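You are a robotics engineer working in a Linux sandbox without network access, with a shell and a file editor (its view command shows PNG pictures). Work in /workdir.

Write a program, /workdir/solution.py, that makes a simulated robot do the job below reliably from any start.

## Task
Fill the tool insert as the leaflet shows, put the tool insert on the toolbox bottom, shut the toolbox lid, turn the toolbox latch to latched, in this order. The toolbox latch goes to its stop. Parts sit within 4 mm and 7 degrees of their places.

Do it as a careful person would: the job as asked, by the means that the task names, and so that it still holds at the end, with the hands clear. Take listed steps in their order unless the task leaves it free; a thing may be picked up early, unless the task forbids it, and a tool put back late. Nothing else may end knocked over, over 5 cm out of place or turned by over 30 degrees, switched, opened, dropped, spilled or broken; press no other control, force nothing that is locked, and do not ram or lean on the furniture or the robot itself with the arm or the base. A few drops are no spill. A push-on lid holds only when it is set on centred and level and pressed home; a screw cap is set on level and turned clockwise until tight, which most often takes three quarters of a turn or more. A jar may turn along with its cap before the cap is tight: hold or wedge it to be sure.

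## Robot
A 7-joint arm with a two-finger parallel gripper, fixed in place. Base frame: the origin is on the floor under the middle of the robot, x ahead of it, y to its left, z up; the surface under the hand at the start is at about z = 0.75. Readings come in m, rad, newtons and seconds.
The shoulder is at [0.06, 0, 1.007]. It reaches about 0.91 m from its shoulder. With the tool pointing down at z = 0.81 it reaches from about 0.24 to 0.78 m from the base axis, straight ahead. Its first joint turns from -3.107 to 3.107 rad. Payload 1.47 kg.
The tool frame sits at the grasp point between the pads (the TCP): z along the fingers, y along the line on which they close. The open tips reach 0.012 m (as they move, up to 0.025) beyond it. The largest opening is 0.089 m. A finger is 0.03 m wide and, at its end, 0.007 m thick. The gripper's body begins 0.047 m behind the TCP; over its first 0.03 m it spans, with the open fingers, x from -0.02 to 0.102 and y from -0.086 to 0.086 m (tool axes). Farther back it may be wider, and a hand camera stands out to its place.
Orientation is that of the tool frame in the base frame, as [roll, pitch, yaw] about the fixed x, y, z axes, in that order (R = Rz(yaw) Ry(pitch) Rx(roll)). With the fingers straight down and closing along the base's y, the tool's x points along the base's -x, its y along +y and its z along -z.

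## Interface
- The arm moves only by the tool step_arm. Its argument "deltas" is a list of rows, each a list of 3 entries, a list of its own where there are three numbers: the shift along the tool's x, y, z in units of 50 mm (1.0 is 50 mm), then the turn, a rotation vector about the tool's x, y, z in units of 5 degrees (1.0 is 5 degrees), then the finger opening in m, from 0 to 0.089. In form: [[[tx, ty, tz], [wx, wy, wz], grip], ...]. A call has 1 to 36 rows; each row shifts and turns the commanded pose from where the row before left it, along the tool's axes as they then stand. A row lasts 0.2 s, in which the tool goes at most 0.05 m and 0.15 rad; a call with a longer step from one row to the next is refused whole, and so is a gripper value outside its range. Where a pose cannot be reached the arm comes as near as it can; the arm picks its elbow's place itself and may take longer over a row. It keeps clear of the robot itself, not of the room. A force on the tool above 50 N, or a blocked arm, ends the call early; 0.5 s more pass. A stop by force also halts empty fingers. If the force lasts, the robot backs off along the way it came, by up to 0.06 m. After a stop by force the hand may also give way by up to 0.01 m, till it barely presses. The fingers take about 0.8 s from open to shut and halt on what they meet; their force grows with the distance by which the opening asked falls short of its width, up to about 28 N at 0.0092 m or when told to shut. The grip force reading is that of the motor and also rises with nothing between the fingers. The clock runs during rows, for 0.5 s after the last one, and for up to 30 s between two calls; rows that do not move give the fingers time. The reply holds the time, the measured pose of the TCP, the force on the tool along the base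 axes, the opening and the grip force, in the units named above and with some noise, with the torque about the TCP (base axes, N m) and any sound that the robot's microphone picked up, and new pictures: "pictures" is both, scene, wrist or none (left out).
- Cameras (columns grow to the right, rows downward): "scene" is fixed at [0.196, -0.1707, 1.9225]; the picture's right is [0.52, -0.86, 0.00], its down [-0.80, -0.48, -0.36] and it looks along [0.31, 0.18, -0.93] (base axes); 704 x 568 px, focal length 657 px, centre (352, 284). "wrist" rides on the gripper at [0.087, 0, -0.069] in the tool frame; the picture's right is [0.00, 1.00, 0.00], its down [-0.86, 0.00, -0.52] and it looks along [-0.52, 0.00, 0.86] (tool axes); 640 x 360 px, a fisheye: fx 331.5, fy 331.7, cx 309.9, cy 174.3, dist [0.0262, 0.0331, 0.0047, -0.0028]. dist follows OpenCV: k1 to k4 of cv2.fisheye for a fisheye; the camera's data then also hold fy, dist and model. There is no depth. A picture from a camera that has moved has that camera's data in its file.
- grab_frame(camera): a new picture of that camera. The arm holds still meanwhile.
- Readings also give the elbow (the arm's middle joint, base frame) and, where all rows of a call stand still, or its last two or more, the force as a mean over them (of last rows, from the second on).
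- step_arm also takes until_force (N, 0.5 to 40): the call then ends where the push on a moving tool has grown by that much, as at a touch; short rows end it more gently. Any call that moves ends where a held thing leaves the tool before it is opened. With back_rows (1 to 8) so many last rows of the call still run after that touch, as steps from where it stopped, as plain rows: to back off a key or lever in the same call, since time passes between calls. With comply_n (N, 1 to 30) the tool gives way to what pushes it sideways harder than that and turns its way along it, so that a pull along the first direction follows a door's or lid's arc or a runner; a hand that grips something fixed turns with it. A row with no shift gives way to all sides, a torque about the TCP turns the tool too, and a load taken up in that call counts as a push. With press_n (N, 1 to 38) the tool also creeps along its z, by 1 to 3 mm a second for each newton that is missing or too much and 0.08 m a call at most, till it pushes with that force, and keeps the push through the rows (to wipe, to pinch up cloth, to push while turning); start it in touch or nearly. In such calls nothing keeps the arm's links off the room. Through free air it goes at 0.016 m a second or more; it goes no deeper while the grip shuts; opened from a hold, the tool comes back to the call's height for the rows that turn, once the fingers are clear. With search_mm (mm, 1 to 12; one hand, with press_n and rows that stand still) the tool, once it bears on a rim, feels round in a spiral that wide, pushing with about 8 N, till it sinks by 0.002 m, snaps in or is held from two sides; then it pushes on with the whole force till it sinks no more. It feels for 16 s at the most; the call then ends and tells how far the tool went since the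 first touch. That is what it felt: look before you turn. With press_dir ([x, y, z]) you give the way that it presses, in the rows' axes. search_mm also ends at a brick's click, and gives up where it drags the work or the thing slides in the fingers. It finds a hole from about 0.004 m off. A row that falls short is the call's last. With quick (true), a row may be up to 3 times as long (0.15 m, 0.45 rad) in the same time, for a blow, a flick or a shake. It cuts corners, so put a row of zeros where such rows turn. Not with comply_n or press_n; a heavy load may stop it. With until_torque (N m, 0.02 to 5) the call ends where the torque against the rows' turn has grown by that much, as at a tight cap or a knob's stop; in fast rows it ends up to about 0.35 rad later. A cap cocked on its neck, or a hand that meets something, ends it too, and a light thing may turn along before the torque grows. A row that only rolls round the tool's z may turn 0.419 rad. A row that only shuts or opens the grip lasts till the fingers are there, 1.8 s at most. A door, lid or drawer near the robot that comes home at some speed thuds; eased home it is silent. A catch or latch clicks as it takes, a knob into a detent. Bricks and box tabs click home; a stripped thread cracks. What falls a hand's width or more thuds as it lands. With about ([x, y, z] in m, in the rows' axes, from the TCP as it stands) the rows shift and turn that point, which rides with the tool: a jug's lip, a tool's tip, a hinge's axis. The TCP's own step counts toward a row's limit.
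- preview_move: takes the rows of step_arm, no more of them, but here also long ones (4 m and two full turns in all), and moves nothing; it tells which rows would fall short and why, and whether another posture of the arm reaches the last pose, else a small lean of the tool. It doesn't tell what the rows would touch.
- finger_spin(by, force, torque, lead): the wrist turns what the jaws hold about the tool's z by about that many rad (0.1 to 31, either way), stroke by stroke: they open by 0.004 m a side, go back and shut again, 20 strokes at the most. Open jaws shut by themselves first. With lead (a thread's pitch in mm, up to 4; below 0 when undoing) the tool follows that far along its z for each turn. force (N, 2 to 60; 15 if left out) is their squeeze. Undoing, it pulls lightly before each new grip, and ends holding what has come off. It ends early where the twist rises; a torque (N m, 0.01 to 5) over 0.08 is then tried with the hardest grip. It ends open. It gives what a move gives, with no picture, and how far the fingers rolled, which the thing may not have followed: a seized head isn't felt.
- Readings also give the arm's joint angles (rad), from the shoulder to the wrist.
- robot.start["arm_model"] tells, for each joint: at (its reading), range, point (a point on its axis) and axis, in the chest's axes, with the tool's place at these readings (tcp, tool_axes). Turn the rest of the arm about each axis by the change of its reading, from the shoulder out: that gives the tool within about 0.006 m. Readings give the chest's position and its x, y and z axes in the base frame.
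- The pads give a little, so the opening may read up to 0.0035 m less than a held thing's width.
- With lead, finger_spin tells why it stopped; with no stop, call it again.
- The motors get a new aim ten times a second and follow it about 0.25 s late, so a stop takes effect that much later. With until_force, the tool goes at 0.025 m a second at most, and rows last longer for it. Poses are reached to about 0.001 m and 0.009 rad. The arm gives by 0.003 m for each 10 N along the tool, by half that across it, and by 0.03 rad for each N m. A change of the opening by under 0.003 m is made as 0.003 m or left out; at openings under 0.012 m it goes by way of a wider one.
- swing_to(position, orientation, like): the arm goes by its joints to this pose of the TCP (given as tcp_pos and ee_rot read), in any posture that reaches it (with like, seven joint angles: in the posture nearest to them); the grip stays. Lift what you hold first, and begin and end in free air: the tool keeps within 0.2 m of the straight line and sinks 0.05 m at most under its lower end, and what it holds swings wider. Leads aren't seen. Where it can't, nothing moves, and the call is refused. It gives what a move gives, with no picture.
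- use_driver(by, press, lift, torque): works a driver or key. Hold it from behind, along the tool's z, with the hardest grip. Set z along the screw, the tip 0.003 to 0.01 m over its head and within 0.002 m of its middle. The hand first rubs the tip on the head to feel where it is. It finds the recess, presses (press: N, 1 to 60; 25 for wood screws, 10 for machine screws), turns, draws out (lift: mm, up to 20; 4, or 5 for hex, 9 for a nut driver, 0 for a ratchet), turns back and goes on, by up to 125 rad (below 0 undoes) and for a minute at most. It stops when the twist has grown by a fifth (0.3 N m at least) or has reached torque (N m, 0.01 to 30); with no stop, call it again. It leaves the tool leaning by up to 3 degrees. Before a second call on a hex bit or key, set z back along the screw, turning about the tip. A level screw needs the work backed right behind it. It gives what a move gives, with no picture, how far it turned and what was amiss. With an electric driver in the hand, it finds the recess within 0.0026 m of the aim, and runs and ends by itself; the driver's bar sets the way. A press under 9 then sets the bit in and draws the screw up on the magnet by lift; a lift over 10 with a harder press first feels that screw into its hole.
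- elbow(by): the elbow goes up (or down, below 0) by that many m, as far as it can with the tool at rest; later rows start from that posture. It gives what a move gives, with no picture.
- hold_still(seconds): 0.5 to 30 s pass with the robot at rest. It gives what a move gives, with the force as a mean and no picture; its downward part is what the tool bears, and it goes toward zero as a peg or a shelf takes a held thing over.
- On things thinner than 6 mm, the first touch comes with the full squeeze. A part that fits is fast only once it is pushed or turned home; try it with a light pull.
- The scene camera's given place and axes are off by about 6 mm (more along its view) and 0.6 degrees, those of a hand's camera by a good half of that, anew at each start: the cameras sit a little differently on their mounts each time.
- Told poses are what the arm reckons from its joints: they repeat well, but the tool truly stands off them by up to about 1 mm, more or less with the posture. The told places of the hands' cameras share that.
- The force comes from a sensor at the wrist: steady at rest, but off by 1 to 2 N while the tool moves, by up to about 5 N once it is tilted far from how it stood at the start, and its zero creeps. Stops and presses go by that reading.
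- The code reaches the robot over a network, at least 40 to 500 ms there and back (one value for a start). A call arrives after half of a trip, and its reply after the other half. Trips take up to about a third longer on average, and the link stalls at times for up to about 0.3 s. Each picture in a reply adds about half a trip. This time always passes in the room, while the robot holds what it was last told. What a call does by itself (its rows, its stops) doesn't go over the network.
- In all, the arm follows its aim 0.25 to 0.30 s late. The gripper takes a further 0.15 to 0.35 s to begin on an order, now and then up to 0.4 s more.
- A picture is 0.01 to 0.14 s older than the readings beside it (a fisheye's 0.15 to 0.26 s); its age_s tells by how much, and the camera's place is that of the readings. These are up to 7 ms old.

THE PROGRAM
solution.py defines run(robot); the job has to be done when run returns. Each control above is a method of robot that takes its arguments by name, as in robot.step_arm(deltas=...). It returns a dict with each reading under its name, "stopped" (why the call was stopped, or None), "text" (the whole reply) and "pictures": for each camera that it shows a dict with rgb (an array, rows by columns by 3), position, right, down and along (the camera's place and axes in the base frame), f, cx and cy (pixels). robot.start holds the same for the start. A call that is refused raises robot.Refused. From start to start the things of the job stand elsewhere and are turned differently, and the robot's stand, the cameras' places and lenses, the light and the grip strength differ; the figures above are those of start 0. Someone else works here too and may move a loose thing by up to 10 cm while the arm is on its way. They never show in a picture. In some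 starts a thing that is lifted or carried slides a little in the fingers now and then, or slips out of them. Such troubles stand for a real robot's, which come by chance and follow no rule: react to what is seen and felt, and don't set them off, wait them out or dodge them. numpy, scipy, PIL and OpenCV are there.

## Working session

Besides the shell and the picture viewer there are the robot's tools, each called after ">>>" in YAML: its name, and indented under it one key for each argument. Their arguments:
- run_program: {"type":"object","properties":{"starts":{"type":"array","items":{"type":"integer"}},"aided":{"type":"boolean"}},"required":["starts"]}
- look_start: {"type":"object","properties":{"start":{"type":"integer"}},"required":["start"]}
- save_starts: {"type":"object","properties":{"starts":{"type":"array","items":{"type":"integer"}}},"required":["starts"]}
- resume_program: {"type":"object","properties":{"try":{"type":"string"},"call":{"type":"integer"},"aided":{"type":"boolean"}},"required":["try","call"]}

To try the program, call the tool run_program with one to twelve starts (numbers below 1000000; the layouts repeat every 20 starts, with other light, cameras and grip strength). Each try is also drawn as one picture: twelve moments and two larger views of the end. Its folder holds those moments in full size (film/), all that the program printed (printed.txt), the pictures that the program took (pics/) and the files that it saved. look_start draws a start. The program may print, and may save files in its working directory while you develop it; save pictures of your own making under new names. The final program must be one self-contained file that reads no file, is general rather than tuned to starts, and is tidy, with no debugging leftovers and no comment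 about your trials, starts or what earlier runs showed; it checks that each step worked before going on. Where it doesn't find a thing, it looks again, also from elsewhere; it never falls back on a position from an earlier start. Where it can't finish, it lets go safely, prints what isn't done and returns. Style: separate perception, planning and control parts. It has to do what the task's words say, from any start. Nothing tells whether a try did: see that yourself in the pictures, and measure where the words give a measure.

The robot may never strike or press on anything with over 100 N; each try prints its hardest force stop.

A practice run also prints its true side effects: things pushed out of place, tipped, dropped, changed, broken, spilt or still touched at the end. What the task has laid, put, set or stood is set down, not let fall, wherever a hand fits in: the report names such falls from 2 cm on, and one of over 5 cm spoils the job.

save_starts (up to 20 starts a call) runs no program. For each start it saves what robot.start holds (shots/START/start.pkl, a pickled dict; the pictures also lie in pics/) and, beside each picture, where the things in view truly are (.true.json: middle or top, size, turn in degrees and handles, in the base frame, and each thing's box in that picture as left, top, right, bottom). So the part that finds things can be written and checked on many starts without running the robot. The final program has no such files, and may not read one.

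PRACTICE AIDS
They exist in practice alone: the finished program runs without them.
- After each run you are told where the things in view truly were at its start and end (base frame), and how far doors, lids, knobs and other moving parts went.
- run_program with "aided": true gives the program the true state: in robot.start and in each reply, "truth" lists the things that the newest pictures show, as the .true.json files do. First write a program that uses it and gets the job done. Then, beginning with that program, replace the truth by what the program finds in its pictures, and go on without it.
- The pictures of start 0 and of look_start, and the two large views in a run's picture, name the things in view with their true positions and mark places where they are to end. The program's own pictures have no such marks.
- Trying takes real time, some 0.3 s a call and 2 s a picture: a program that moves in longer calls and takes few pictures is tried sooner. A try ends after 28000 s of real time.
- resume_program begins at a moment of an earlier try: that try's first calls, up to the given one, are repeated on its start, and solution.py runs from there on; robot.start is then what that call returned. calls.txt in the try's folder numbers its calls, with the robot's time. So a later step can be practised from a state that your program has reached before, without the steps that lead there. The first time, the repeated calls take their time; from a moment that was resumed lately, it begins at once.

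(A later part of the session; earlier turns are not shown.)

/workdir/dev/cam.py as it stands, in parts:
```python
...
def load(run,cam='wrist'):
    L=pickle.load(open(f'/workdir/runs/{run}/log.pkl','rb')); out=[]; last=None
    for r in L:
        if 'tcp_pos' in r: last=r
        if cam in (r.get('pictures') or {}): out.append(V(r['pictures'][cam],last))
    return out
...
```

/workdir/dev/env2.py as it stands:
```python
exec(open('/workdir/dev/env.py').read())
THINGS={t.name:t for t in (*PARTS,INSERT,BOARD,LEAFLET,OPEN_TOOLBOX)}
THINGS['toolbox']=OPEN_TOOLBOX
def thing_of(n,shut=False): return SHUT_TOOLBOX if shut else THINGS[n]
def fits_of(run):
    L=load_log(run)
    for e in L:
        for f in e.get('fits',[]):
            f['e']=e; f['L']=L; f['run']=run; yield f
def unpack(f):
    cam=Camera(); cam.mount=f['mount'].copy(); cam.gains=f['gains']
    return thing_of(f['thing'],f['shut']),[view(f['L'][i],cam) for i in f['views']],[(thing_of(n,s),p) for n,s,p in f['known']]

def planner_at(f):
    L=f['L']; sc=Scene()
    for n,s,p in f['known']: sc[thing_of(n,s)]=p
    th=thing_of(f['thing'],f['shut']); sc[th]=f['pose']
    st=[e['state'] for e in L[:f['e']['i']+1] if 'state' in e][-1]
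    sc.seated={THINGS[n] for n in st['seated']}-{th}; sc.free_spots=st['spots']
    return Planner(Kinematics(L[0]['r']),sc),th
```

>>> run_program:
  starts: [212,213,214,215,216,217,218,219,222,226,227,220]

```text
start 212: the program ran to its end; ended at 948 s after 376 calls; force stops 0; side effects: none; picture: runs/036_start212/film.png
truly, at the start (base frame, m): tool insert middle [0.579, 0.015, 0.782], turned -95.0 degrees; big cross-head screwdriver middle [0.52, -0.216, 0.76], turned -81.0 degrees; mains tester screwdriver middle [0.612, -0.207, 0.756], turned -70.0 degrees; slim flat screwdriver middle [0.528, -0.403, 0.755], turned 87.0 degrees; slim cross-head screwdriver middle [0.619, -0.437, 0.755], turned 63.0 degrees; red wrench socket middle [0.726, 0.003, 0.771], turned -3.0 degrees; yellow wrench socket middle [0.692, 0.051, 0.771], turned -90.0 degrees; green wrench socket middle [0.748, -0.041, 0.771], turned -90.0 degrees; white wrench socket middle [0.672, 0.011, 0.771], turned -75.0 degrees; purple wrench socket middle [0.748, 0.051, 0.771], turned -90.0 degrees; pink wrench socket middle [0.763, 0.017, 0.771], turned 25.0 degrees; toolbox bottom top [0.637, 0.342, 0.754], turned -109.0 degrees; toolbox lid middle [0.775, 0.294, 0.897], turned to 120.0 degrees (shut 0.0, open 120.0); toolbox latch middle [0.575, 0.364, 0.81], turned to 160.0 degrees (shut 0.0, open 160.0)
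truly, at the end (base frame, m): toolbox lid middle [0.649, 0.34, 0.871], turned to -0.0 degrees (shut 0.0, open 120.0); toolbox latch middle [0.572, 0.367, 0.846], turned to -0.0 degrees (shut 0.0, open 160.0); toolbox handle middle [0.676, 0.33, 0.88], turned to -0.0 degrees (shut 0.0, open 90.0); toolbox middle [0.646, 0.341, 0.797], turned -110.0 degrees
truly, parts that move: toolbox lid turns from 0 (shut) to 120 (open) degrees: 120 at the start, -0 to 120 on the way, -0 at the end; toolbox latch turns from 0 (shut) to 160 (open) degrees: 160 at the start, -0 to 160 on the way, -0 at the end; right tray link turns from 0 (shut) to 120 (open) degrees: 120 at the start, -0 to 120 on the way, -0 at the end; toolbox tray turns from 0 (shut) to 120 (open) degrees: 120 at the start, -0 to 120 on the way, -0 at the end; tester flag label turns from 0 (shut) to 170 (open) degrees: 4 at the start, -3.7 to 4.1 on the way, -3.3 at the end; left tray link turns from 0 (shut) to 120 (open) degrees: 120 at the start, -0 to 120 on the way, -0 at the end; toolbox handle turns from 0 (shut) to 90 (open) degrees: -0 at the start, -0 to -0 on the way, -0 at the end
Done.

start 213: the program ran to its end; ended at 985 s after 383 calls; force stops 0; side effects: none; picture: runs/036_start213/film.png
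truly, at the start (base frame, m): tool insert middle [0.538, 0.008, 0.782], turned -83.0 degrees; big cross-head screwdriver middle [0.496, -0.227, 0.76], turned -80.0 degrees; mains tester screwdriver middle [0.599, -0.238, 0.756], turned -50.0 degrees; slim flat screwdriver middle [0.503, -0.404, 0.755], turned 63.0 degrees; slim cross-head screwdriver middle [0.634, -0.46, 0.755], turned 69.0 degrees; red wrench socket middle [0.698, 0.005, 0.771], turned -90.0 degrees; yellow wrench socket middle [0.642, 0.051, 0.771], turned -90.0 degrees; green wrench socket middle [0.698, -0.041, 0.771], turned -90.0 degrees; white wrench socket middle [0.642, -0.041, 0.771], turned -90.0 degrees; purple wrench socket middle [0.671, 0.047, 0.771], turned 91.0 degrees; pink wrench socket middle [0.668, 0.015, 0.771], turned -7.0 degrees; toolbox bottom top [0.563, 0.324, 0.754], turned -94.0 degrees; toolbox lid middle [0.709, 0.313, 0.897], turned to 120.0 degrees (shut 0.0, open 120.0); toolbox latch middle [0.498, 0.329, 0.81], turned to 160.0 degrees (shut 0.0, open 160.0); right tray link middle [0.606, 0.191, 0.851], turned to 120.0 degrees (shut 0.0, open 120.0)
truly, at the end (base frame, m): toolbox lid middle [0.576, 0.324, 0.871], turned to -0.0 degrees (shut 0.0, open 120.0); toolbox latch middle [0.495, 0.331, 0.846], turned to -0.0 degrees (shut 0.0, open 160.0); toolbox handle middle [0.605, 0.322, 0.88], turned to -0.0 degrees (shut 0.0, open 90.0); toolbox middle [0.573, 0.325, 0.797], turned -95.0 degrees
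truly, parts that move: toolbox lid turns from 0 (shut) to 120 (open) degrees: 120 at the start, -0 to 120 on the way, -0 at the end; toolbox latch turns from 0 (shut) to 160 (open) degrees: 160 at the start, -0 to 160 on the way, -0 at the end; right tray link turns from 0 (shut) to 120 (open) degrees: 120 at the start, -0 to 120 on the way, -0 at the end; toolbox tray turns from 0 (shut) to 120 (open) degrees: 120 at the start, -0 to 120 on the way, -0 at the end; tester flag label turns from 0 (shut) to 170 (open) degrees: 4 at the start, -2.8 to 4.1 on the way, -2.4 at the end; left tray link turns from 0 (shut) to 120 (open) degrees: 120 at the start, -0 to 120 on the way, -0 at the end; toolbox handle turns from 0 (shut) to 90 (open) degrees: -0 at the start, -0 to -0 on the way, -0 at the end
Done.

start 214: the program ran to its end; ended at 1409 s after 461 calls; force stops 0; side effects: none; picture: runs/036_start214/film.png
truly, at the start (base frame, m): tool insert middle [0.584, 0.093, 0.782], turned -87.0 degrees; big cross-head screwdriver middle [0.532, -0.142, 0.76], turned -73.0 degrees; mains tester screwdriver middle [0.656, -0.136, 0.756], turned -55.0 degrees; slim flat screwdriver middle [0.621, -0.27, 0.755], turned -157.0 degrees; slim cross-head screwdriver middle [0.542, -0.349, 0.755], turned 12.0 degrees; red wrench socket middle [0.729, 0.118, 0.771], turned -15.0 degrees; yellow wrench socket middle [0.699, 0.154, 0.771], turned -93.0 degrees; green wrench socket middle [0.751, 0.059, 0.771], turned -93.0 degrees; white wrench socket middle [0.695, 0.062, 0.771], turned -93.0 degrees; purple wrench socket middle [0.755, 0.151, 0.771], turned -93.0 degrees; pink wrench socket middle [0.697, 0.108, 0.771], turned -93.0 degrees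; toolbox bottom top [0.639, 0.391, 0.754], turned -97.0 degrees; toolbox lid middle [0.784, 0.373, 0.897], turned to 120.0 degrees (shut 0.0, open 120.0); toolbox latch middle [0.574, 0.399, 0.81], turned to 160.0 degrees (shut 0.0, open 160.0)
truly, at the end (base frame, m): toolbox lid middle [0.65, 0.387, 0.871], turned to -0.0 degrees (shut 0.0, open 120.0); toolbox latch middle [0.57, 0.397, 0.846], turned to -0.0 degrees (shut 0.0, open 160.0); toolbox handle middle [0.679, 0.383, 0.88], turned to -0.0 degrees (shut 0.0, open 90.0); toolbox middle [0.647, 0.387, 0.797], turned -97.0 degrees
truly, parts that move: toolbox lid turns from 0 (shut) to 120 (open) degrees: 120 at the start, -0 to 120 on the way, -0 at the end; toolbox latch turns from 0 (shut) to 160 (open) degrees: 160 at the start, -0 to 160 on the way, -0 at the end; right tray link turns from 0 (shut) to 120 (open) degrees: 120 at the start, 120 to 120 on the way, 120 at the end; toolbox tray turns from 0 (shut) to 120 (open) degrees: 120 at the start, -0 to 120 on the way, -0 at the end; tester flag label turns from 0 (shut) to 170 (open) degrees: 4 at the start, -8.1 to 4.1 on the way, -7.6 at the end; left tray link turns from 0 (shut) to 120 (open) degrees: 120 at the start, -0 to 120 on the way, -0 at the end; toolbox handle turns from 0 (shut) to 90 (open) degrees: -0 at the start, -0 to -0 on the way, -0 at the end
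Setback: the fingers didn't get hold of the green socket
Setback: the open toolbox isn't where it was
Done.

start 215: the program ran to its end; ended at 960 s after 382 calls; force stops 0; side effects: none; picture: runs/036_start215/film.png
truly, at the start (base frame, m): tool insert middle [0.544, 0.023, 0.782], turned -91.0 degrees; big cross-head screwdriver middle [0.504, -0.223, 0.76], turned -88.0 degrees; mains tester screwdriver middle [0.628, -0.178, 0.756], turned -65.0 degrees; slim flat screwdriver middle [0.451, -0.328, 0.755], turned 97.0 degrees; slim cross-head screwdriver middle [0.501, -0.464, 0.755], turned 20.0 degrees; red wrench socket middle [0.698, 0.005, 0.771], turned -90.0 degrees; yellow wrench socket middle [0.642, 0.051, 0.771], turned -90.0 degrees; green wrench socket middle [0.698, -0.041, 0.771], turned -90.0 degrees; white wrench socket middle [0.642, -0.041, 0.771], turned -90.0 degrees; purple wrench socket middle [0.698, 0.051, 0.771], turned -90.0 degrees; pink wrench socket middle [0.642, 0.005, 0.771], turned -90.0 degrees; toolbox bottom top [0.59, 0.335, 0.754], turned -75.0 degrees; toolbox lid middle [0.732, 0.372, 0.897], turned to 120.0 degrees (shut 0.0, open 120.0); toolbox latch middle [0.526, 0.319, 0.81], turned to 160.0 degrees (shut 0.0, open 160.0)
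truly, at the end (base frame, m): toolbox lid middle [0.605, 0.338, 0.871], turned to -0.0 degrees (shut 0.0, open 120.0); toolbox latch middle [0.526, 0.318, 0.846], turned to -0.0 degrees (shut 0.0, open 160.0); toolbox handle middle [0.633, 0.345, 0.88], turned to -0.0 degrees (shut 0.0, open 90.0); toolbox middle [0.602, 0.337, 0.797], turned -76.0 degrees; socket board middle [0.67, 0.005, 0.754], turned -90.0 degrees
truly, parts that move: toolbox lid turns from 0 (shut) to 120 (open) degrees: 120 at the start, -0 to 120 on the way, -0 at the end; toolbox latch turns from 0 (shut) to 160 (open) degrees: 160 at the start, -0 to 160 on the way, -0 at the end; right tray link turns from 0 (shut) to 120 (open) degrees: 120 at the start, 120 to 120 on the way, 120 at the end; toolbox tray turns from 0 (shut) to 120 (open) degrees: 120 at the start, -0 to 120 on the way, -0 at the end; tester flag label turns from 0 (shut) to 170 (open) degrees: 4 at the start, -3.4 to 4.1 on the way, -3 at the end; left tray link turns from 0 (shut) to 120 (open) degrees: 120 at the start, -0 to 120 on the way, -0 at the end; toolbox handle turns from 0 (shut) to 90 (open) degrees: -0 at the start, -0 to -0 on the way, -0 at the end
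Done.

start 216: the program ran to its end; ended at 1156 s after 401 calls; force stops 0; side effects: none; picture: runs/036_start216/film.png
truly, at the start (base frame, m): tool insert middle [0.574, 0.039, 0.782], turned -84.0 degrees; big cross-head screwdriver middle [0.512, -0.211, 0.76], turned -69.0 degrees; mains tester screwdriver middle [0.627, -0.189, 0.756], turned -42.0 degrees; slim flat screwdriver middle [0.545, -0.351, 0.755], turned 167.0 degrees; slim cross-head screwdriver middle [0.599, -0.453, 0.755], turned 62.0 degrees; red wrench socket middle [0.748, 0.005, 0.771], turned -90.0 degrees; yellow wrench socket middle [0.692, 0.051, 0.771], turned -90.0 degrees; green wrench socket middle [0.748, -0.041, 0.771], turned -90.0 degrees; white wrench socket middle [0.692, -0.041, 0.771], turned -90.0 degrees; purple wrench socket middle [0.767, 0.047, 0.771], turned -90.0 degrees; pink wrench socket middle [0.692, 0.005, 0.771], turned -90.0 degrees; toolbox bottom top [0.617, 0.344, 0.754], turned -86.0 degrees; toolbox lid middle [0.763, 0.354, 0.897], turned to 120.0 degrees (shut 0.0, open 120.0); toolbox latch middle [0.551, 0.34, 0.81], turned to 160.0 degrees (shut 0.0, open 160.0)
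truly, at the end (base frame, m): toolbox lid middle [0.628, 0.348, 0.871], turned to -0.0 degrees (shut 0.0, open 120.0); toolbox latch middle [0.547, 0.344, 0.846], turned to -0.0 degrees (shut 0.0, open 160.0); toolbox handle middle [0.657, 0.35, 0.88], turned to -0.0 degrees (shut 0.0, open 90.0); toolbox middle [0.625, 0.348, 0.797], turned -87.0 degrees
truly, parts that move: toolbox lid turns from 0 (shut) to 120 (open) degrees: 120 at the start, -0 to 120 on the way, -0 at the end; toolbox latch turns from 0 (shut) to 160 (open) degrees: 160 at the start, -0 to 160 on the way, -0 at the end; right tray link turns from 0 (shut) to 120 (open) degrees: 120 at the start, -0 to 120 on the way, -0 at the end; toolbox tray turns from 0 (shut) to 120 (open) degrees: 120 at the start, -0 to 120 on the way, -0 at the end; tester flag label turns from 0 (shut) to 170 (open) degrees: 4 at the start, -4.2 to 4.1 on the way, -3.7 at the end; left tray link turns from 0 (shut) to 120 (open) degrees: 120 at the start, -0 to 120 on the way, -0 at the end; toolbox handle turns from 0 (shut) to 90 (open) degrees: -0 at the start, -0 to -0 on the way, -0 at the end
Setback: the pink socket slipped out of the fingers
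Setback: the purple socket slipped out of the fingers
Done.

start 217: the program ran to its end; ended at 1005 s after 358 calls; force stops 0; side effects: none; picture: runs/036_start217/film.png
truly, at the start (base frame, m): tool insert middle [0.525, 0.043, 0.782], turned -94.0 degrees; big cross-head screwdriver middle [0.459, -0.193, 0.76], turned -66.0 degrees; mains tester screwdriver middle [0.635, -0.177, 0.756], turned -23.0 degrees; slim flat screwdriver middle [0.552, -0.325, 0.755], turned 70.0 degrees; slim cross-head screwdriver middle [0.587, -0.454, 0.755], turned 39.0 degrees; red wrench socket middle [0.698, 0.005, 0.771], turned -90.0 degrees; yellow wrench socket middle [0.621, 0.047, 0.771], turned 62.0 degrees; green wrench socket middle [0.698, -0.041, 0.771], turned -90.0 degrees; white wrench socket middle [0.642, -0.041, 0.771], turned -90.0 degrees; purple wrench socket middle [0.698, 0.051, 0.771], turned -90.0 degrees; pink wrench socket middle [0.645, 0.015, 0.771], turned -173.0 degrees; toolbox bottom top [0.59, 0.335, 0.754], turned -69.0 degrees; toolbox lid middle [0.726, 0.388, 0.897], turned to 120.0 degrees (shut 0.0, open 120.0); toolbox latch middle [0.529, 0.311, 0.81], turned to 160.0 degrees (shut 0.0, open 160.0)
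truly, at the end (base frame, m): toolbox lid middle [0.605, 0.341, 0.871], turned to -0.0 degrees (shut 0.0, open 120.0); toolbox latch middle [0.529, 0.313, 0.846], turned to -0.0 degrees (shut 0.0, open 160.0); toolbox handle middle [0.632, 0.351, 0.88], turned to -0.0 degrees (shut 0.0, open 90.0); toolbox middle [0.602, 0.34, 0.797], turned -70.0 degrees; socket board middle [0.67, 0.005, 0.754], turned -90.0 degrees
truly, parts that move: toolbox lid turns from 0 (shut) to 120 (open) degrees: 120 at the start, -0 to 120 on the way, -0 at the end; toolbox latch turns from 0 (shut) to 160 (open) degrees: 160 at the start, -0 to 160 on the way, -0 at the end; right tray link turns from 0 (shut) to 120 (open) degrees: 120 at the start, -0 to 120 on the way, -0 at the end; toolbox tray turns from 0 (shut) to 120 (open) degrees: 120 at the start, -0 to 120 on the way, -0 at the end; tester flag label turns from 0 (shut) to 170 (open) degrees: 4 at the start, -2.7 to 4.1 on the way, -2.4 at the end; left tray link turns from 0 (shut) to 120 (open) degrees: 120 at the start, -0 to 120 on the way, -0 at the end; toolbox handle turns from 0 (shut) to 90 (open) degrees: -0 at the start, -0 to -0 on the way, -0 at the end
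Done.

start 218: the program ran to its end; ended at 968 s after 364 calls; force stops 0; side effects: none; picture: runs/036_start218/film.png
truly, at the start (base frame, m): tool insert middle [0.53, -0.063, 0.782], turned -37.0 degrees; big cross-head screwdriver middle [0.523, -0.28, 0.76], turned -84.0 degrees; mains tester screwdriver middle [0.679, -0.33, 0.756], turned -41.0 degrees; slim flat screwdriver middle [0.607, -0.465, 0.755], turned 32.0 degrees; slim cross-head screwdriver middle [0.589, -0.528, 0.755], turned 20.0 degrees; red wrench socket middle [0.737, -0.042, 0.771], turned 108.0 degrees; yellow wrench socket middle [0.674, 0.005, 0.771], turned -58.0 degrees; green wrench socket middle [0.745, -0.077, 0.771], turned -92.0 degrees; white wrench socket middle [0.689, -0.075, 0.771], turned -92.0 degrees; purple wrench socket middle [0.738, 0.001, 0.771], turned -144.0 degrees; pink wrench socket middle [0.691, -0.029, 0.771], turned -92.0 degrees; toolbox bottom top [0.603, 0.295, 0.754], turned -73.0 degrees; toolbox lid middle [0.743, 0.337, 0.897], turned to 120.0 degrees (shut 0.0, open 120.0); toolbox latch middle [0.54, 0.275, 0.81], turned to 160.0 degrees (shut 0.0, open 160.0)
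truly, at the end (base frame, m): toolbox lid middle [0.615, 0.303, 0.871], turned to -0.0 degrees (shut 0.0, open 120.0); toolbox latch middle [0.537, 0.281, 0.846], turned to -0.0 degrees (shut 0.0, open 160.0); toolbox handle middle [0.643, 0.311, 0.88], turned to -0.0 degrees (shut 0.0, open 90.0); toolbox middle [0.612, 0.303, 0.797], turned -74.0 degrees
truly, parts that move: toolbox lid turns from 0 (shut) to 120 (open) degrees: 120 at the start, -0 to 120 on the way, -0 at the end; toolbox latch turns from 0 (shut) to 160 (open) degrees: 160 at the start, -0 to 160 on the way, -0 at the end; toolbox tray turns from 0 (shut) to 120 (open) degrees: 120 at the start, -0 to 120 on the way, -0 at the end; right tray link turns from 0 (shut) to 120 (open) degrees: 120 at the start, -0 to 120 on the way, -0 at the end; tester flag label turns from 0 (shut) to 170 (open) degrees: 4 at the start, -3.7 to 4.1 on the way, -3.3 at the end; left tray link turns from 0 (shut) to 120 (open) degrees: 120 at the start, -0 to 120 on the way, -0 at the end; toolbox handle turns from 0 (shut) to 90 (open) degrees: -0 at the start, -0 to -0 on the way, -0 at the end
Done.

start 219: the program ran to its end; ended at 1292 s after 445 calls; force stops 0; side effects: none; picture: runs/036_start219/film.png
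truly, at the start (base frame, m): tool insert middle [0.585, -0.029, 0.782], turned -90.0 degrees; big cross-head screwdriver middle [0.517, -0.246, 0.76], turned -58.0 degrees; mains tester screwdriver middle [0.672, -0.228, 0.756], turned -67.0 degrees; slim flat screwdriver middle [0.654, -0.358, 0.755], turned -22.0 degrees; slim cross-head screwdriver middle [0.577, -0.507, 0.755], turned 2.0 degrees; red wrench socket middle [0.671, -0.083, 0.771], turned 169.0 degrees; yellow wrench socket middle [0.692, 0.001, 0.771], turned -90.0 degrees; green wrench socket middle [0.748, -0.091, 0.771], turned -90.0 degrees; white wrench socket middle [0.707, -0.083, 0.771], turned 32.0 degrees; purple wrench socket middle [0.748, 0.001, 0.771], turned -90.0 degrees; pink wrench socket middle [0.651, -0.046, 0.759], turned 89.0 degrees; toolbox bottom top [0.623, 0.271, 0.754], turned -99.0 degrees; toolbox lid middle [0.767, 0.247, 0.897], turned to 120.0 degrees (shut 0.0, open 120.0); toolbox latch middle [0.558, 0.281, 0.81], turned to 160.0 degrees (shut 0.0, open 160.0); right tray link middle [0.655, 0.134, 0.851], turned to 120.0 degrees (shut 0.0, open 120.0); toolbox tray middle [0.717, 0.26, 0.866], turned to 120.0 degrees (shut 0.0, open 120.0)
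truly, at the end (base frame, m): toolbox lid middle [0.638, 0.268, 0.871], turned to -0.0 degrees (shut 0.0, open 120.0); toolbox latch middle [0.558, 0.281, 0.846], turned to -0.0 degrees (shut 0.0, open 160.0); toolbox handle middle [0.667, 0.263, 0.88], turned to -0.0 degrees (shut 0.0, open 90.0); toolbox middle [0.635, 0.268, 0.797], turned -99.0 degrees
truly, parts that move: toolbox lid turns from 0 (shut) to 120 (open) degrees: 120 at the start, -0 to 120 on the way, -0 at the end; toolbox latch turns from 0 (shut) to 160 (open) degrees: 160 at the start, -0 to 160 on the way, -0 at the end; right tray link turns from 0 (shut) to 120 (open) degrees: 120 at the start, 120 to 120 on the way, 120 at the end; toolbox tray turns from 0 (shut) to 120 (open) degrees: 120 at the start, -0 to 120 on the way, -0 at the end; tester flag label turns from 0 (shut) to 170 (open) degrees: 4 at the start, -3.2 to 4.1 on the way, -2.7 at the end; left tray link turns from 0 (shut) to 120 (open) degrees: 120 at the start, -0 to 120 on the way, -0 at the end; toolbox handle turns from 0 (shut) to 90 (open) degrees: -0 at the start, -0 to -0 on the way, -0 at the end
Setback: the green socket isn't where it was
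Done.

start 222: the program ran to its end; ended at 1304 s after 476 calls; force stops 0; side effects: none; picture: runs/036_start222/film.png
truly, at the start (base frame, m): tool insert middle [0.527, 0.045, 0.782], turned 90.0 degrees; big cross-head screwdriver middle [0.502, -0.182, 0.76], turned -93.0 degrees; mains tester screwdriver middle [0.574, -0.19, 0.756], turned -73.0 degrees; slim flat screwdriver middle [0.459, -0.279, 0.755], turned 94.0 degrees; slim cross-head screwdriver middle [0.585, -0.398, 0.755], turned 35.0 degrees; red wrench socket middle [0.698, 0.055, 0.771], turned -90.0 degrees; yellow wrench socket middle [0.656, 0.046, 0.771], turned -173.0 degrees; green wrench socket middle [0.719, 0.009, 0.771], turned 134.0 degrees; white wrench socket middle [0.623, 0.022, 0.771], turned -10.0 degrees; purple wrench socket middle [0.74, 0.102, 0.758], turned 91.0 degrees; pink wrench socket middle [0.673, 0.085, 0.771], turned 21.0 degrees; toolbox bottom top [0.589, 0.385, 0.754], turned -100.0 degrees; toolbox lid middle [0.732, 0.359, 0.897], turned to 120.0 degrees (shut 0.0, open 120.0); toolbox latch middle [0.524, 0.396, 0.81], turned to 160.0 degrees (shut 0.0, open 160.0); right tray link middle [0.618, 0.247, 0.851], turned to 120.0 degrees (shut 0.0, open 120.0)
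truly, at the end (base frame, m): toolbox lid middle [0.598, 0.38, 0.871], turned to -0.0 degrees (shut 0.0, open 120.0); toolbox latch middle [0.518, 0.394, 0.846], turned to -0.0 degrees (shut 0.0, open 160.0); toolbox handle middle [0.627, 0.375, 0.88], turned to -0.0 degrees (shut 0.0, open 90.0); toolbox middle [0.595, 0.381, 0.797], turned -100.0 degrees
truly, parts that move: toolbox lid turns from 0 (shut) to 120 (open) degrees: 120 at the start, -0 to 120 on the way, -0 at the end; toolbox latch turns from 0 (shut) to 160 (open) degrees: 160 at the start, -0 to 160 on the way, -0 at the end; right tray link turns from 0 (shut) to 120 (open) degrees: 120 at the start, -0 to 120 on the way, -0 at the end; toolbox tray turns from 0 (shut) to 120 (open) degrees: 120 at the start, -0 to 120 on the way, -0 at the end; tester flag label turns from 0 (shut) to 170 (open) degrees: 4 at the start, -2.5 to 4.1 on the way, -2.4 at the end; left tray link turns from 0 (shut) to 120 (open) degrees: 120 at the start, 120 to 120 on the way, 120 at the end; toolbox handle turns from 0 (shut) to 90 (open) degrees: -0 at the start, -0 to -0 on the way, -0 at the end
Setback: the yellow socket slipped out of the fingers
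Setback: the hand was stopped on its way
Setback: the white socket slipped out of the fingers
Done.

start 226: the program ran to its end; ended at 1406 s after 552 calls; force stops 0; side effects: none; picture: runs/036_start226/film.png
truly, at the start (base frame, m): tool insert middle [0.529, 0.008, 0.782], turned -83.0 degrees; big cross-head screwdriver middle [0.491, -0.21, 0.76], turned -78.0 degrees; mains tester screwdriver middle [0.619, -0.248, 0.756], turned -73.0 degrees; slim flat screwdriver middle [0.489, -0.421, 0.755], turned 45.0 degrees; slim cross-head screwdriver middle [0.631, -0.493, 0.755], turned 39.0 degrees; red wrench socket middle [0.698, 0.005, 0.771], turned -90.0 degrees; yellow wrench socket middle [0.642, 0.051, 0.771], turned -90.0 degrees; green wrench socket middle [0.698, -0.041, 0.771], turned -90.0 degrees; white wrench socket middle [0.631, -0.039, 0.771], turned -110.0 degrees; purple wrench socket middle [0.698, 0.051, 0.771], turned -90.0 degrees; pink wrench socket middle [0.642, 0.005, 0.771], turned -90.0 degrees; toolbox bottom top [0.566, 0.331, 0.754], turned -63.0 degrees; toolbox lid middle [0.696, 0.398, 0.897], turned to 120.0 degrees (shut 0.0, open 120.0); toolbox latch middle [0.507, 0.301, 0.81], turned to 160.0 degrees (shut 0.0, open 160.0)
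truly, at the end (base frame, m): toolbox lid middle [0.577, 0.336, 0.871], turned to -0.0 degrees (shut 0.0, open 120.0); toolbox latch middle [0.504, 0.299, 0.846], turned to -0.0 degrees (shut 0.0, open 160.0); toolbox handle middle [0.603, 0.349, 0.88], turned to -0.0 degrees (shut 0.0, open 90.0); toolbox middle [0.574, 0.335, 0.797], turned -63.0 degrees
truly, parts that move: toolbox lid turns from 0 (shut) to 120 (open) degrees: 120 at the start, -0 to 120 on the way, -0 at the end; toolbox latch turns from 0 (shut) to 160 (open) degrees: 160 at the start, -0 to 160 on the way, -0 at the end; toolbox tray turns from 0 (shut) to 120 (open) degrees: 120 at the start, -0 to 120 on the way, -0 at the end; right tray link turns from 0 (shut) to 120 (open) degrees: 120 at the start, -0 to 120 on the way, -0 at the end; tester flag label turns from 0 (shut) to 170 (open) degrees: 4 at the start, -5.6 to 4.1 on the way, -4.8 at the end; left tray link turns from 0 (shut) to 120 (open) degrees: 120 at the start, -0 to 120 on the way, -0 at the end; toolbox handle turns from 0 (shut) to 90 (open) degrees: -0 at the start, -0 to -0 on the way, -0 at the end
Setback: the red socket slipped out of the fingers
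Setback: the white socket slipped out of the fingers
Setback: the hand was stopped on its way
Setback: the hand was stopped on its way
Setback: the hand was stopped on its way
Done.

start 227: the program ran to its end; ended at 992 s after 392 calls; force stops 0; side effects: none; picture: runs/036_start227/film.png
truly, at the start (base frame, m): tool insert middle [0.596, -0.009, 0.782], turned -92.0 degrees; big cross-head screwdriver middle [0.515, -0.226, 0.76], turned -79.0 degrees; mains tester screwdriver middle [0.664, -0.268, 0.756], turned -40.0 degrees; slim flat screwdriver middle [0.535, -0.403, 0.755], turned 77.0 degrees; slim cross-head screwdriver middle [0.674, -0.452, 0.755], turned 71.0 degrees; red wrench socket middle [0.763, -0.005, 0.771], turned -124.0 degrees; yellow wrench socket middle [0.692, 0.051, 0.771], turned -90.0 degrees; green wrench socket middle [0.748, -0.041, 0.771], turned -90.0 degrees; white wrench socket middle [0.692, -0.041, 0.771], turned -90.0 degrees; purple wrench socket middle [0.748, 0.051, 0.771], turned -90.0 degrees; pink wrench socket middle [0.706, 0.021, 0.771], turned -3.0 degrees; toolbox bottom top [0.627, 0.292, 0.754], turned -107.0 degrees; toolbox lid middle [0.767, 0.251, 0.897], turned to 120.0 degrees (shut 0.0, open 120.0); toolbox latch middle [0.564, 0.311, 0.81], turned to 160.0 degrees (shut 0.0, open 160.0); right tray link middle [0.641, 0.153, 0.851], turned to 120.0 degrees (shut 0.0, open 120.0); toolbox tray middle [0.719, 0.269, 0.866], turned to 120.0 degrees (shut 0.0, open 120.0)
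truly, at the end (base frame, m): toolbox lid middle [0.64, 0.288, 0.871], turned to -0.0 degrees (shut 0.0, open 120.0); toolbox latch middle [0.562, 0.311, 0.846], turned to -0.0 degrees (shut 0.0, open 160.0); toolbox handle middle [0.667, 0.279, 0.88], turned to -0.0 degrees (shut 0.0, open 90.0); toolbox middle [0.637, 0.288, 0.797], turned -107.0 degrees
truly, parts that move: toolbox lid turns from 0 (shut) to 120 (open) degrees: 120 at the start, 0 to 120 on the way, -0 at the end; toolbox latch turns from 0 (shut) to 160 (open) degrees: 160 at the start, -0 to 160 on the way, -0 at the end; right tray link turns from 0 (shut) to 120 (open) degrees: 120 at the start, -0 to 120 on the way, -0 at the end; toolbox tray turns from 0 (shut) to 120 (open) degrees: 120 at the start, 0 to 120 on the way, -0 at the end; tester flag label turns from 0 (shut) to 170 (open) degrees: 4 at the start, -8.6 to 4.1 on the way, -8.2 at the end; left tray link turns from 0 (shut) to 120 (open) degrees: 120 at the start, 120 to 120 on the way, 120 at the end; toolbox handle turns from 0 (shut) to 90 (open) degrees: -0 at the start, -0 to -0 on the way, -0 at the end
Done.

start 220: the program ran to its end; ended at 1050 s after 415 calls; force stops 0; side effects: none; picture: runs/036_start220/film.png
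truly, at the start (base frame, m): tool insert middle [0.482, 0.04, 0.782], turned -17.0 degrees; big cross-head screwdriver middle [0.495, -0.257, 0.76], turned -97.0 degrees; mains tester screwdriver middle [0.589, -0.204, 0.756], turned -58.0 degrees; slim flat screwdriver middle [0.622, -0.36, 0.755], turned -75.0 degrees; slim cross-head screwdriver middle [0.499, -0.47, 0.755], turned 47.0 degrees; red wrench socket middle [0.681, 0.008, 0.771], turned 12.0 degrees; yellow wrench socket middle [0.667, 0.046, 0.771], turned 28.0 degrees; green wrench socket middle [0.698, -0.041, 0.771], turned -90.0 degrees; white wrench socket middle [0.642, -0.041, 0.771], turned -90.0 degrees; purple wrench socket middle [0.718, 0.011, 0.771], turned 109.0 degrees; pink wrench socket middle [0.642, 0.005, 0.771], turned -90.0 degrees; toolbox lid middle [0.685, 0.293, 0.897], turned to 120.0 degrees (shut 0.0, open 120.0); toolbox latch middle [0.481, 0.35, 0.81], turned to 160.0 degrees (shut 0.0, open 160.0); right tray link middle [0.56, 0.193, 0.851], turned to 120.0 degrees (shut 0.0, open 120.0)
truly, at the end (base frame, m): toolbox lid middle [0.559, 0.33, 0.871], turned to -0.0 degrees (shut 0.0, open 120.0); toolbox latch middle [0.48, 0.353, 0.846], turned to -0.0 degrees (shut 0.0, open 160.0); toolbox handle middle [0.586, 0.322, 0.88], turned to -0.0 degrees (shut 0.0, open 90.0); toolbox middle [0.555, 0.331, 0.797], turned -107.0 degrees
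truly, parts that move: toolbox lid turns from 0 (shut) to 120 (open) degrees: 120 at the start, -0 to 120 on the way, -0 at the end; toolbox latch turns from 0 (shut) to 160 (open) degrees: 160 at the start, -0 to 160 on the way, -0 at the end; right tray link turns from 0 (shut) to 120 (open) degrees: 120 at the start, -0 to 120 on the way, -0 at the end; toolbox tray turns from 0 (shut) to 120 (open) degrees: 120 at the start, -0 to 120 on the way, -0 at the end; tester flag label turns from 0 (shut) to 170 (open) degrees: 4 at the start, 0 to 4.1 on the way, 0 at the end; toolbox handle turns from 0 (shut) to 90 (open) degrees: 0.1 at the start, -0 to 0.1 on the way, -0 at the end; left tray link turns from 0 (shut) to 120 (open) degrees: 120 at the start, -0 to 120 on the way, -0 at the end
Setback: the views of the tool insert don't agree
Setback: the hand was stopped on its way
Done.
```

```bash
cd /workdir; ls runs/036_start212 runs/036_start212/film; ls runs/036_start212/pics | tail -30 | tr '\n' ' '; tail -75 runs/036_start212/calls.txt | cut -c1-130 | head -40; cat runs/036_start212/pics/$(ls runs/036_start212/pics | grep json | tail -1) | head -c 900; cat dev/seats.py
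```

```text
runs/036_start212:
calls.txt
film
film.png
pics
printed.txt
solution.py

runs/036_start212/film:
00_0s.png
01_28s.png
02_95s.png
03_125s.png
04_161s.png
05_212s.png
06_305s.png
07_384s.png
08_479s.png
09_594s.png
10_830s.png
11_948s.png
359_wrist.json 359_wrist.png 361_wrist.json 361_wrist.png 369_wrist.json 369_wrist.png 371_wrist.json 371_wrist.png 373_wrist.json 373_wrist.png 377_wrist.json 377_wrist.png 386_wrist.json 386_wrist.png 388_wrist.json 388_wrist.png 390_wrist.json 390_wrist.png 392_wrist.json 392_wrist.png 396_wrist.json 396_wrist.png 407_wrist.json 407_wrist.png 415_wrist.json 415_wrist.png 422_wrist.json 422_wrist.png 424_wrist.json 424_wrist.png 302 746.1 s step_arm
303 748.4 s step_arm
304 749.9 s swing_to
305 751.1 s step_arm
306 758.3 s step_arm
307 759.5 s step_arm
308 763.6 s step_arm
309 765.6 s step_arm
310 766.8 s step_arm
311 773.0 s step_arm
312 788.1 s step_arm
313 801.0 s step_arm
314 802.2 s step_arm
315 806.5 s step_arm
316 807.7 s step_arm
317 816.5 s step_arm
318 821.9 s step_arm
319 828.1 s step_arm
320 829.7 s step_arm
321 835.9 s step_arm
322 840.6 s swing_to
323 841.8 s step_arm
324 843.6 s swing_to
325 844.8 s step_arm
326 846.6 s swing_to
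327 847.8 s step_arm
328 850.0 s step_arm
329 852.8 s swing_to
330 852.8 s preview_move
331 854.0 s step_arm
332 857.4 s step_arm
333 859.4 s step_arm
334 867.2 s step_arm
335 871.9 s step_arm
336 874.5 s step_arm
337 876.1 s step_arm
338 877.8 s swing_to
339 879.0 s step_arm
340 880.5 s swing_to
341 881.8 s step_arm
{"position": [0.4175, 0.4239, 1.0522], "right": [-0.3361, -0.9418, 0.0032], "down": [-0.6785, 0.2397, -0.6945], "along": [0.6533, -0.2356, -0.7195], "f": 331.5, "cx": 309.9, "cy": 174.3, "fy": 331.7, "dist": [0.0262, 0.0331, 0.0047, -0.0028], "model": "fisheye", "age_s": 0.187}exec(open('/workdir/dev/env2.py').read())
for run in sys.argv[1:]:
    run=os.path.basename(run.rstrip('/')); L=load_log(run); o=[]
    for step in ('stow_insert','shut_lid'):
        k=[e['i'] for e in L if e.get('state',{}).get('step')==step]
        if not k: continue
        T=L[k[0]]['truth']; P=true_poses(T); I=P[INSERT].copy(); I[2,3]=1000*T['tool insert']['foot_top_z'][0]+3.5
        D=np.array([apply(inv(I),P[p][:3,3])-p.seat[:3,3] for p in PARTS])
        A=[T[NAMES[p]]['tilt'] if p.is_socket else abs(wrap(heading_of(P[p])-heading_of(I@p.seat)))/DEG for p in PARTS]
        o.append(' '.join('%.1f'%norm(d) for d in D)+' ang %d'%max(A))
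        if step=='shut_lid': o.append(str(err(I,P[OPEN_TOOLBOX])[:3].round(1)))
    print(run[4:],' | '.join(o))
```

```bash
cd /workdir; cat > dev/inside.py <<'EOF'
import sys,glob,json,re,numpy as np,cv2,os
BOX={12:(637,342),13:(563,324),14:(639,391),15:(590,335),16:(617,344),17:(590,335),18:(603,295),19:(623,271),2:(589,385),6:(566,331),7:(627,292),0:(545,331)}
def pick(run):
    b=np.r_[BOX[int(run.split('start')[1])%20],760]; out=[]
    for f in sorted(glob.glob(run+'/pics/*_wrist.json')):
        d=json.load(open(f)); p=1000*np.array(d['position']); a=np.array(d['along']); v=b-p; t=v@a
        if 235<np.linalg.norm(v)<285 and np.linalg.norm(v-t*a)<60: out.append((f[:-4]+'png',d,b))
    return out
tiles=[]
for run in sys.argv[1:]:
    c=pick(run); print(run,[os.path.basename(x[0])[:3] for x in c])
    f,d,b=c[-1]; im=cv2.imread(f)
    v=b-1000*np.array(d['position']); v=np.array([v@d['right'],v@d['down'],v@d['along']]); u=v[:2]/v[2]*d['f']+(d['cx'],d['cy'])
    M=np.array([[2.0,0,330-2.0*u[0]],[0,2.0,170-2.0*u[1]]])
    t=cv2.warpAffine(im,M,(660,330),flags=cv2.INTER_CUBIC); t=(255*(t/255.0)**0.65).astype(np.uint8)
    cv2.putText(t,run[-3:],(5,22),0,0.7,(0,255,255),2); tiles.append(t)
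while len(tiles)%2: tiles.append(0*tiles[0])
cv2.imwrite('/workdir/v/a.png',np.vstack([np.hstack(tiles[i:i+2]) for i in range(0,len(tiles),2)]))
EOF
python dev/inside.py runs/036_start21[2-7] 2>&1 | cut -c1-200 | tail; cp v/a.png v/b.png; python dev/inside.py runs/036_start21[89] runs/036_start22* 2>&1 | cut -c1-200 | tail
```

```text
runs/036_start212 ['369', '415']
runs/036_start213 ['370', '419']
runs/036_start214 ['459', '508']
runs/036_start215 ['372', '420']
runs/036_start216 ['391', '443']
runs/036_start217 ['346', '395']
runs/036_start218 ['352', '401']
runs/036_start219 ['440', '489']
runs/036_start220 ['412', '458']
runs/036_start222 ['471', '520']
runs/036_start226 ['547', '597']
runs/036_start227 ['383', '432']
```

View /workdir/v/b.png

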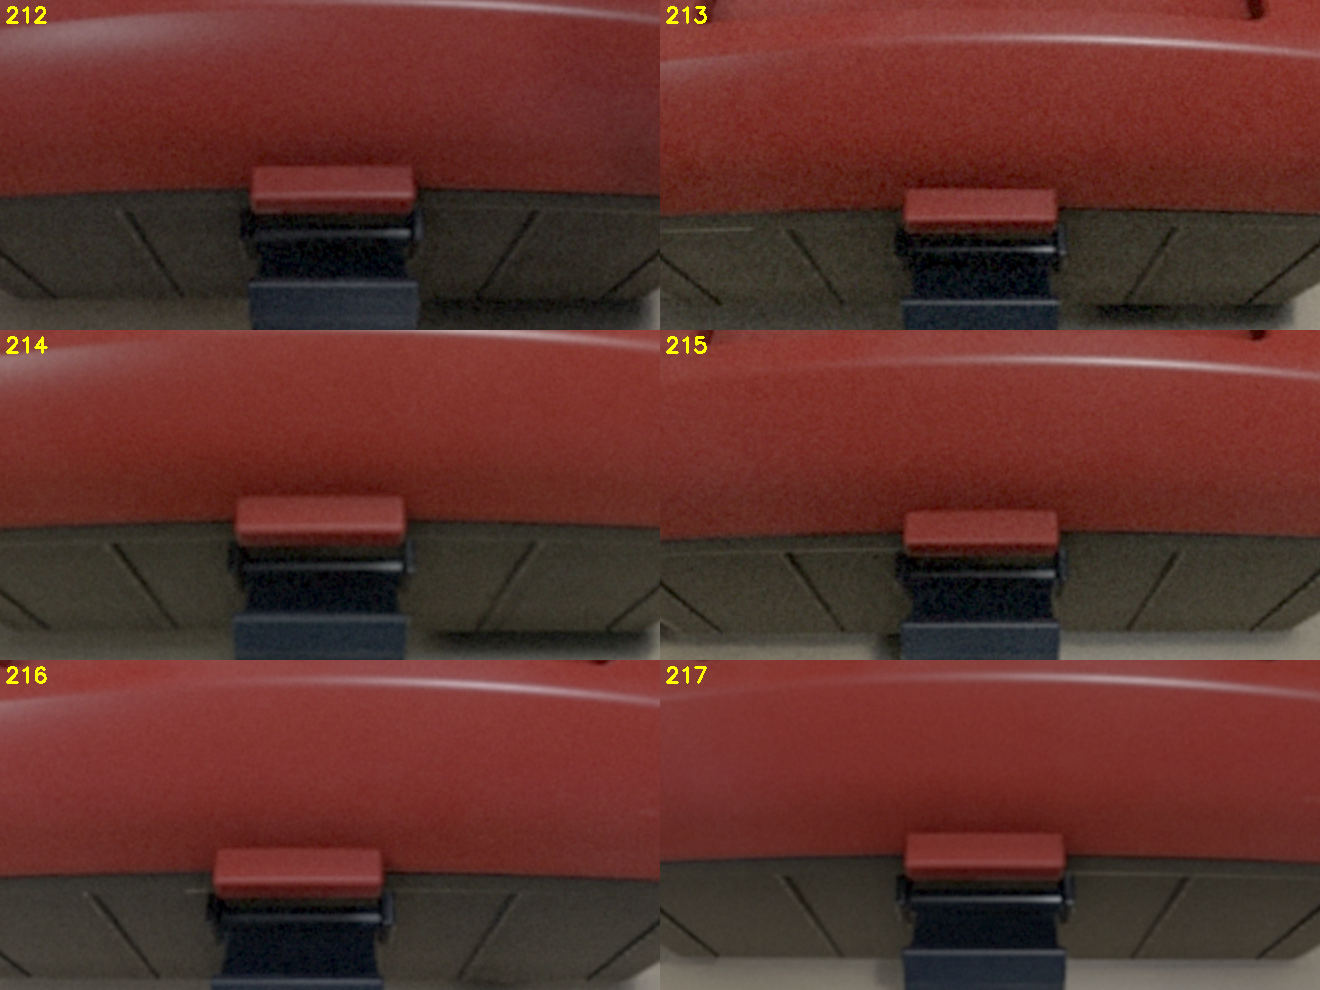

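View /workdir/v/a.png

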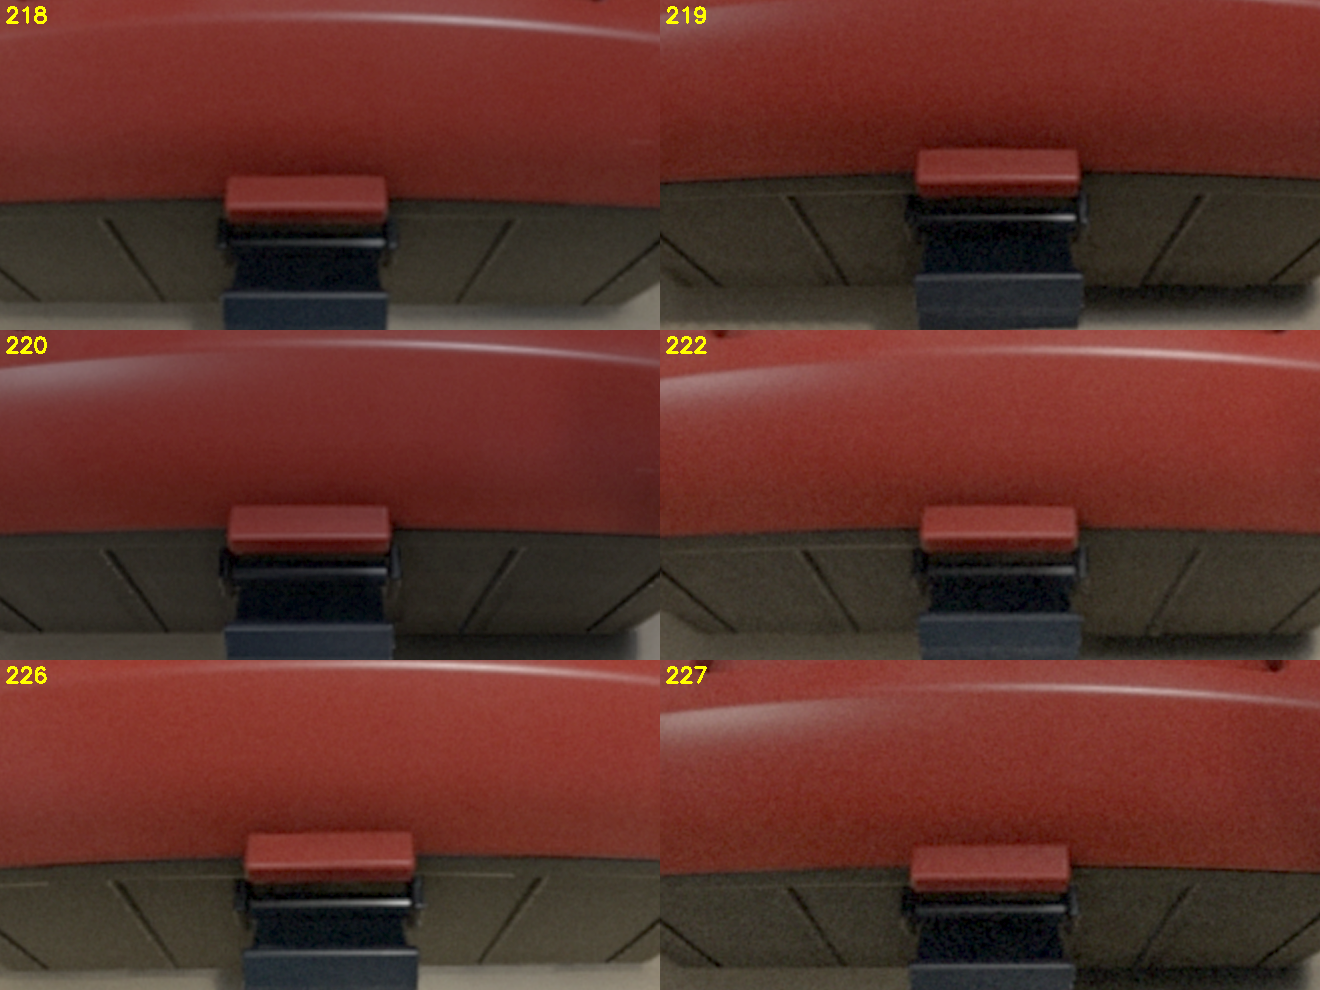

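```bash
cd /workdir; sed -i 's/f,d,b=c\[-1\]/f,d,b=c[0]/' dev/inside.py; python dev/inside.py runs/036_start21[2-7] >/dev/null; cp v/a.png v/b.png; python dev/inside.py runs/036_start21[89] runs/036_start22* >/dev/null
```

```text
(no output)
```

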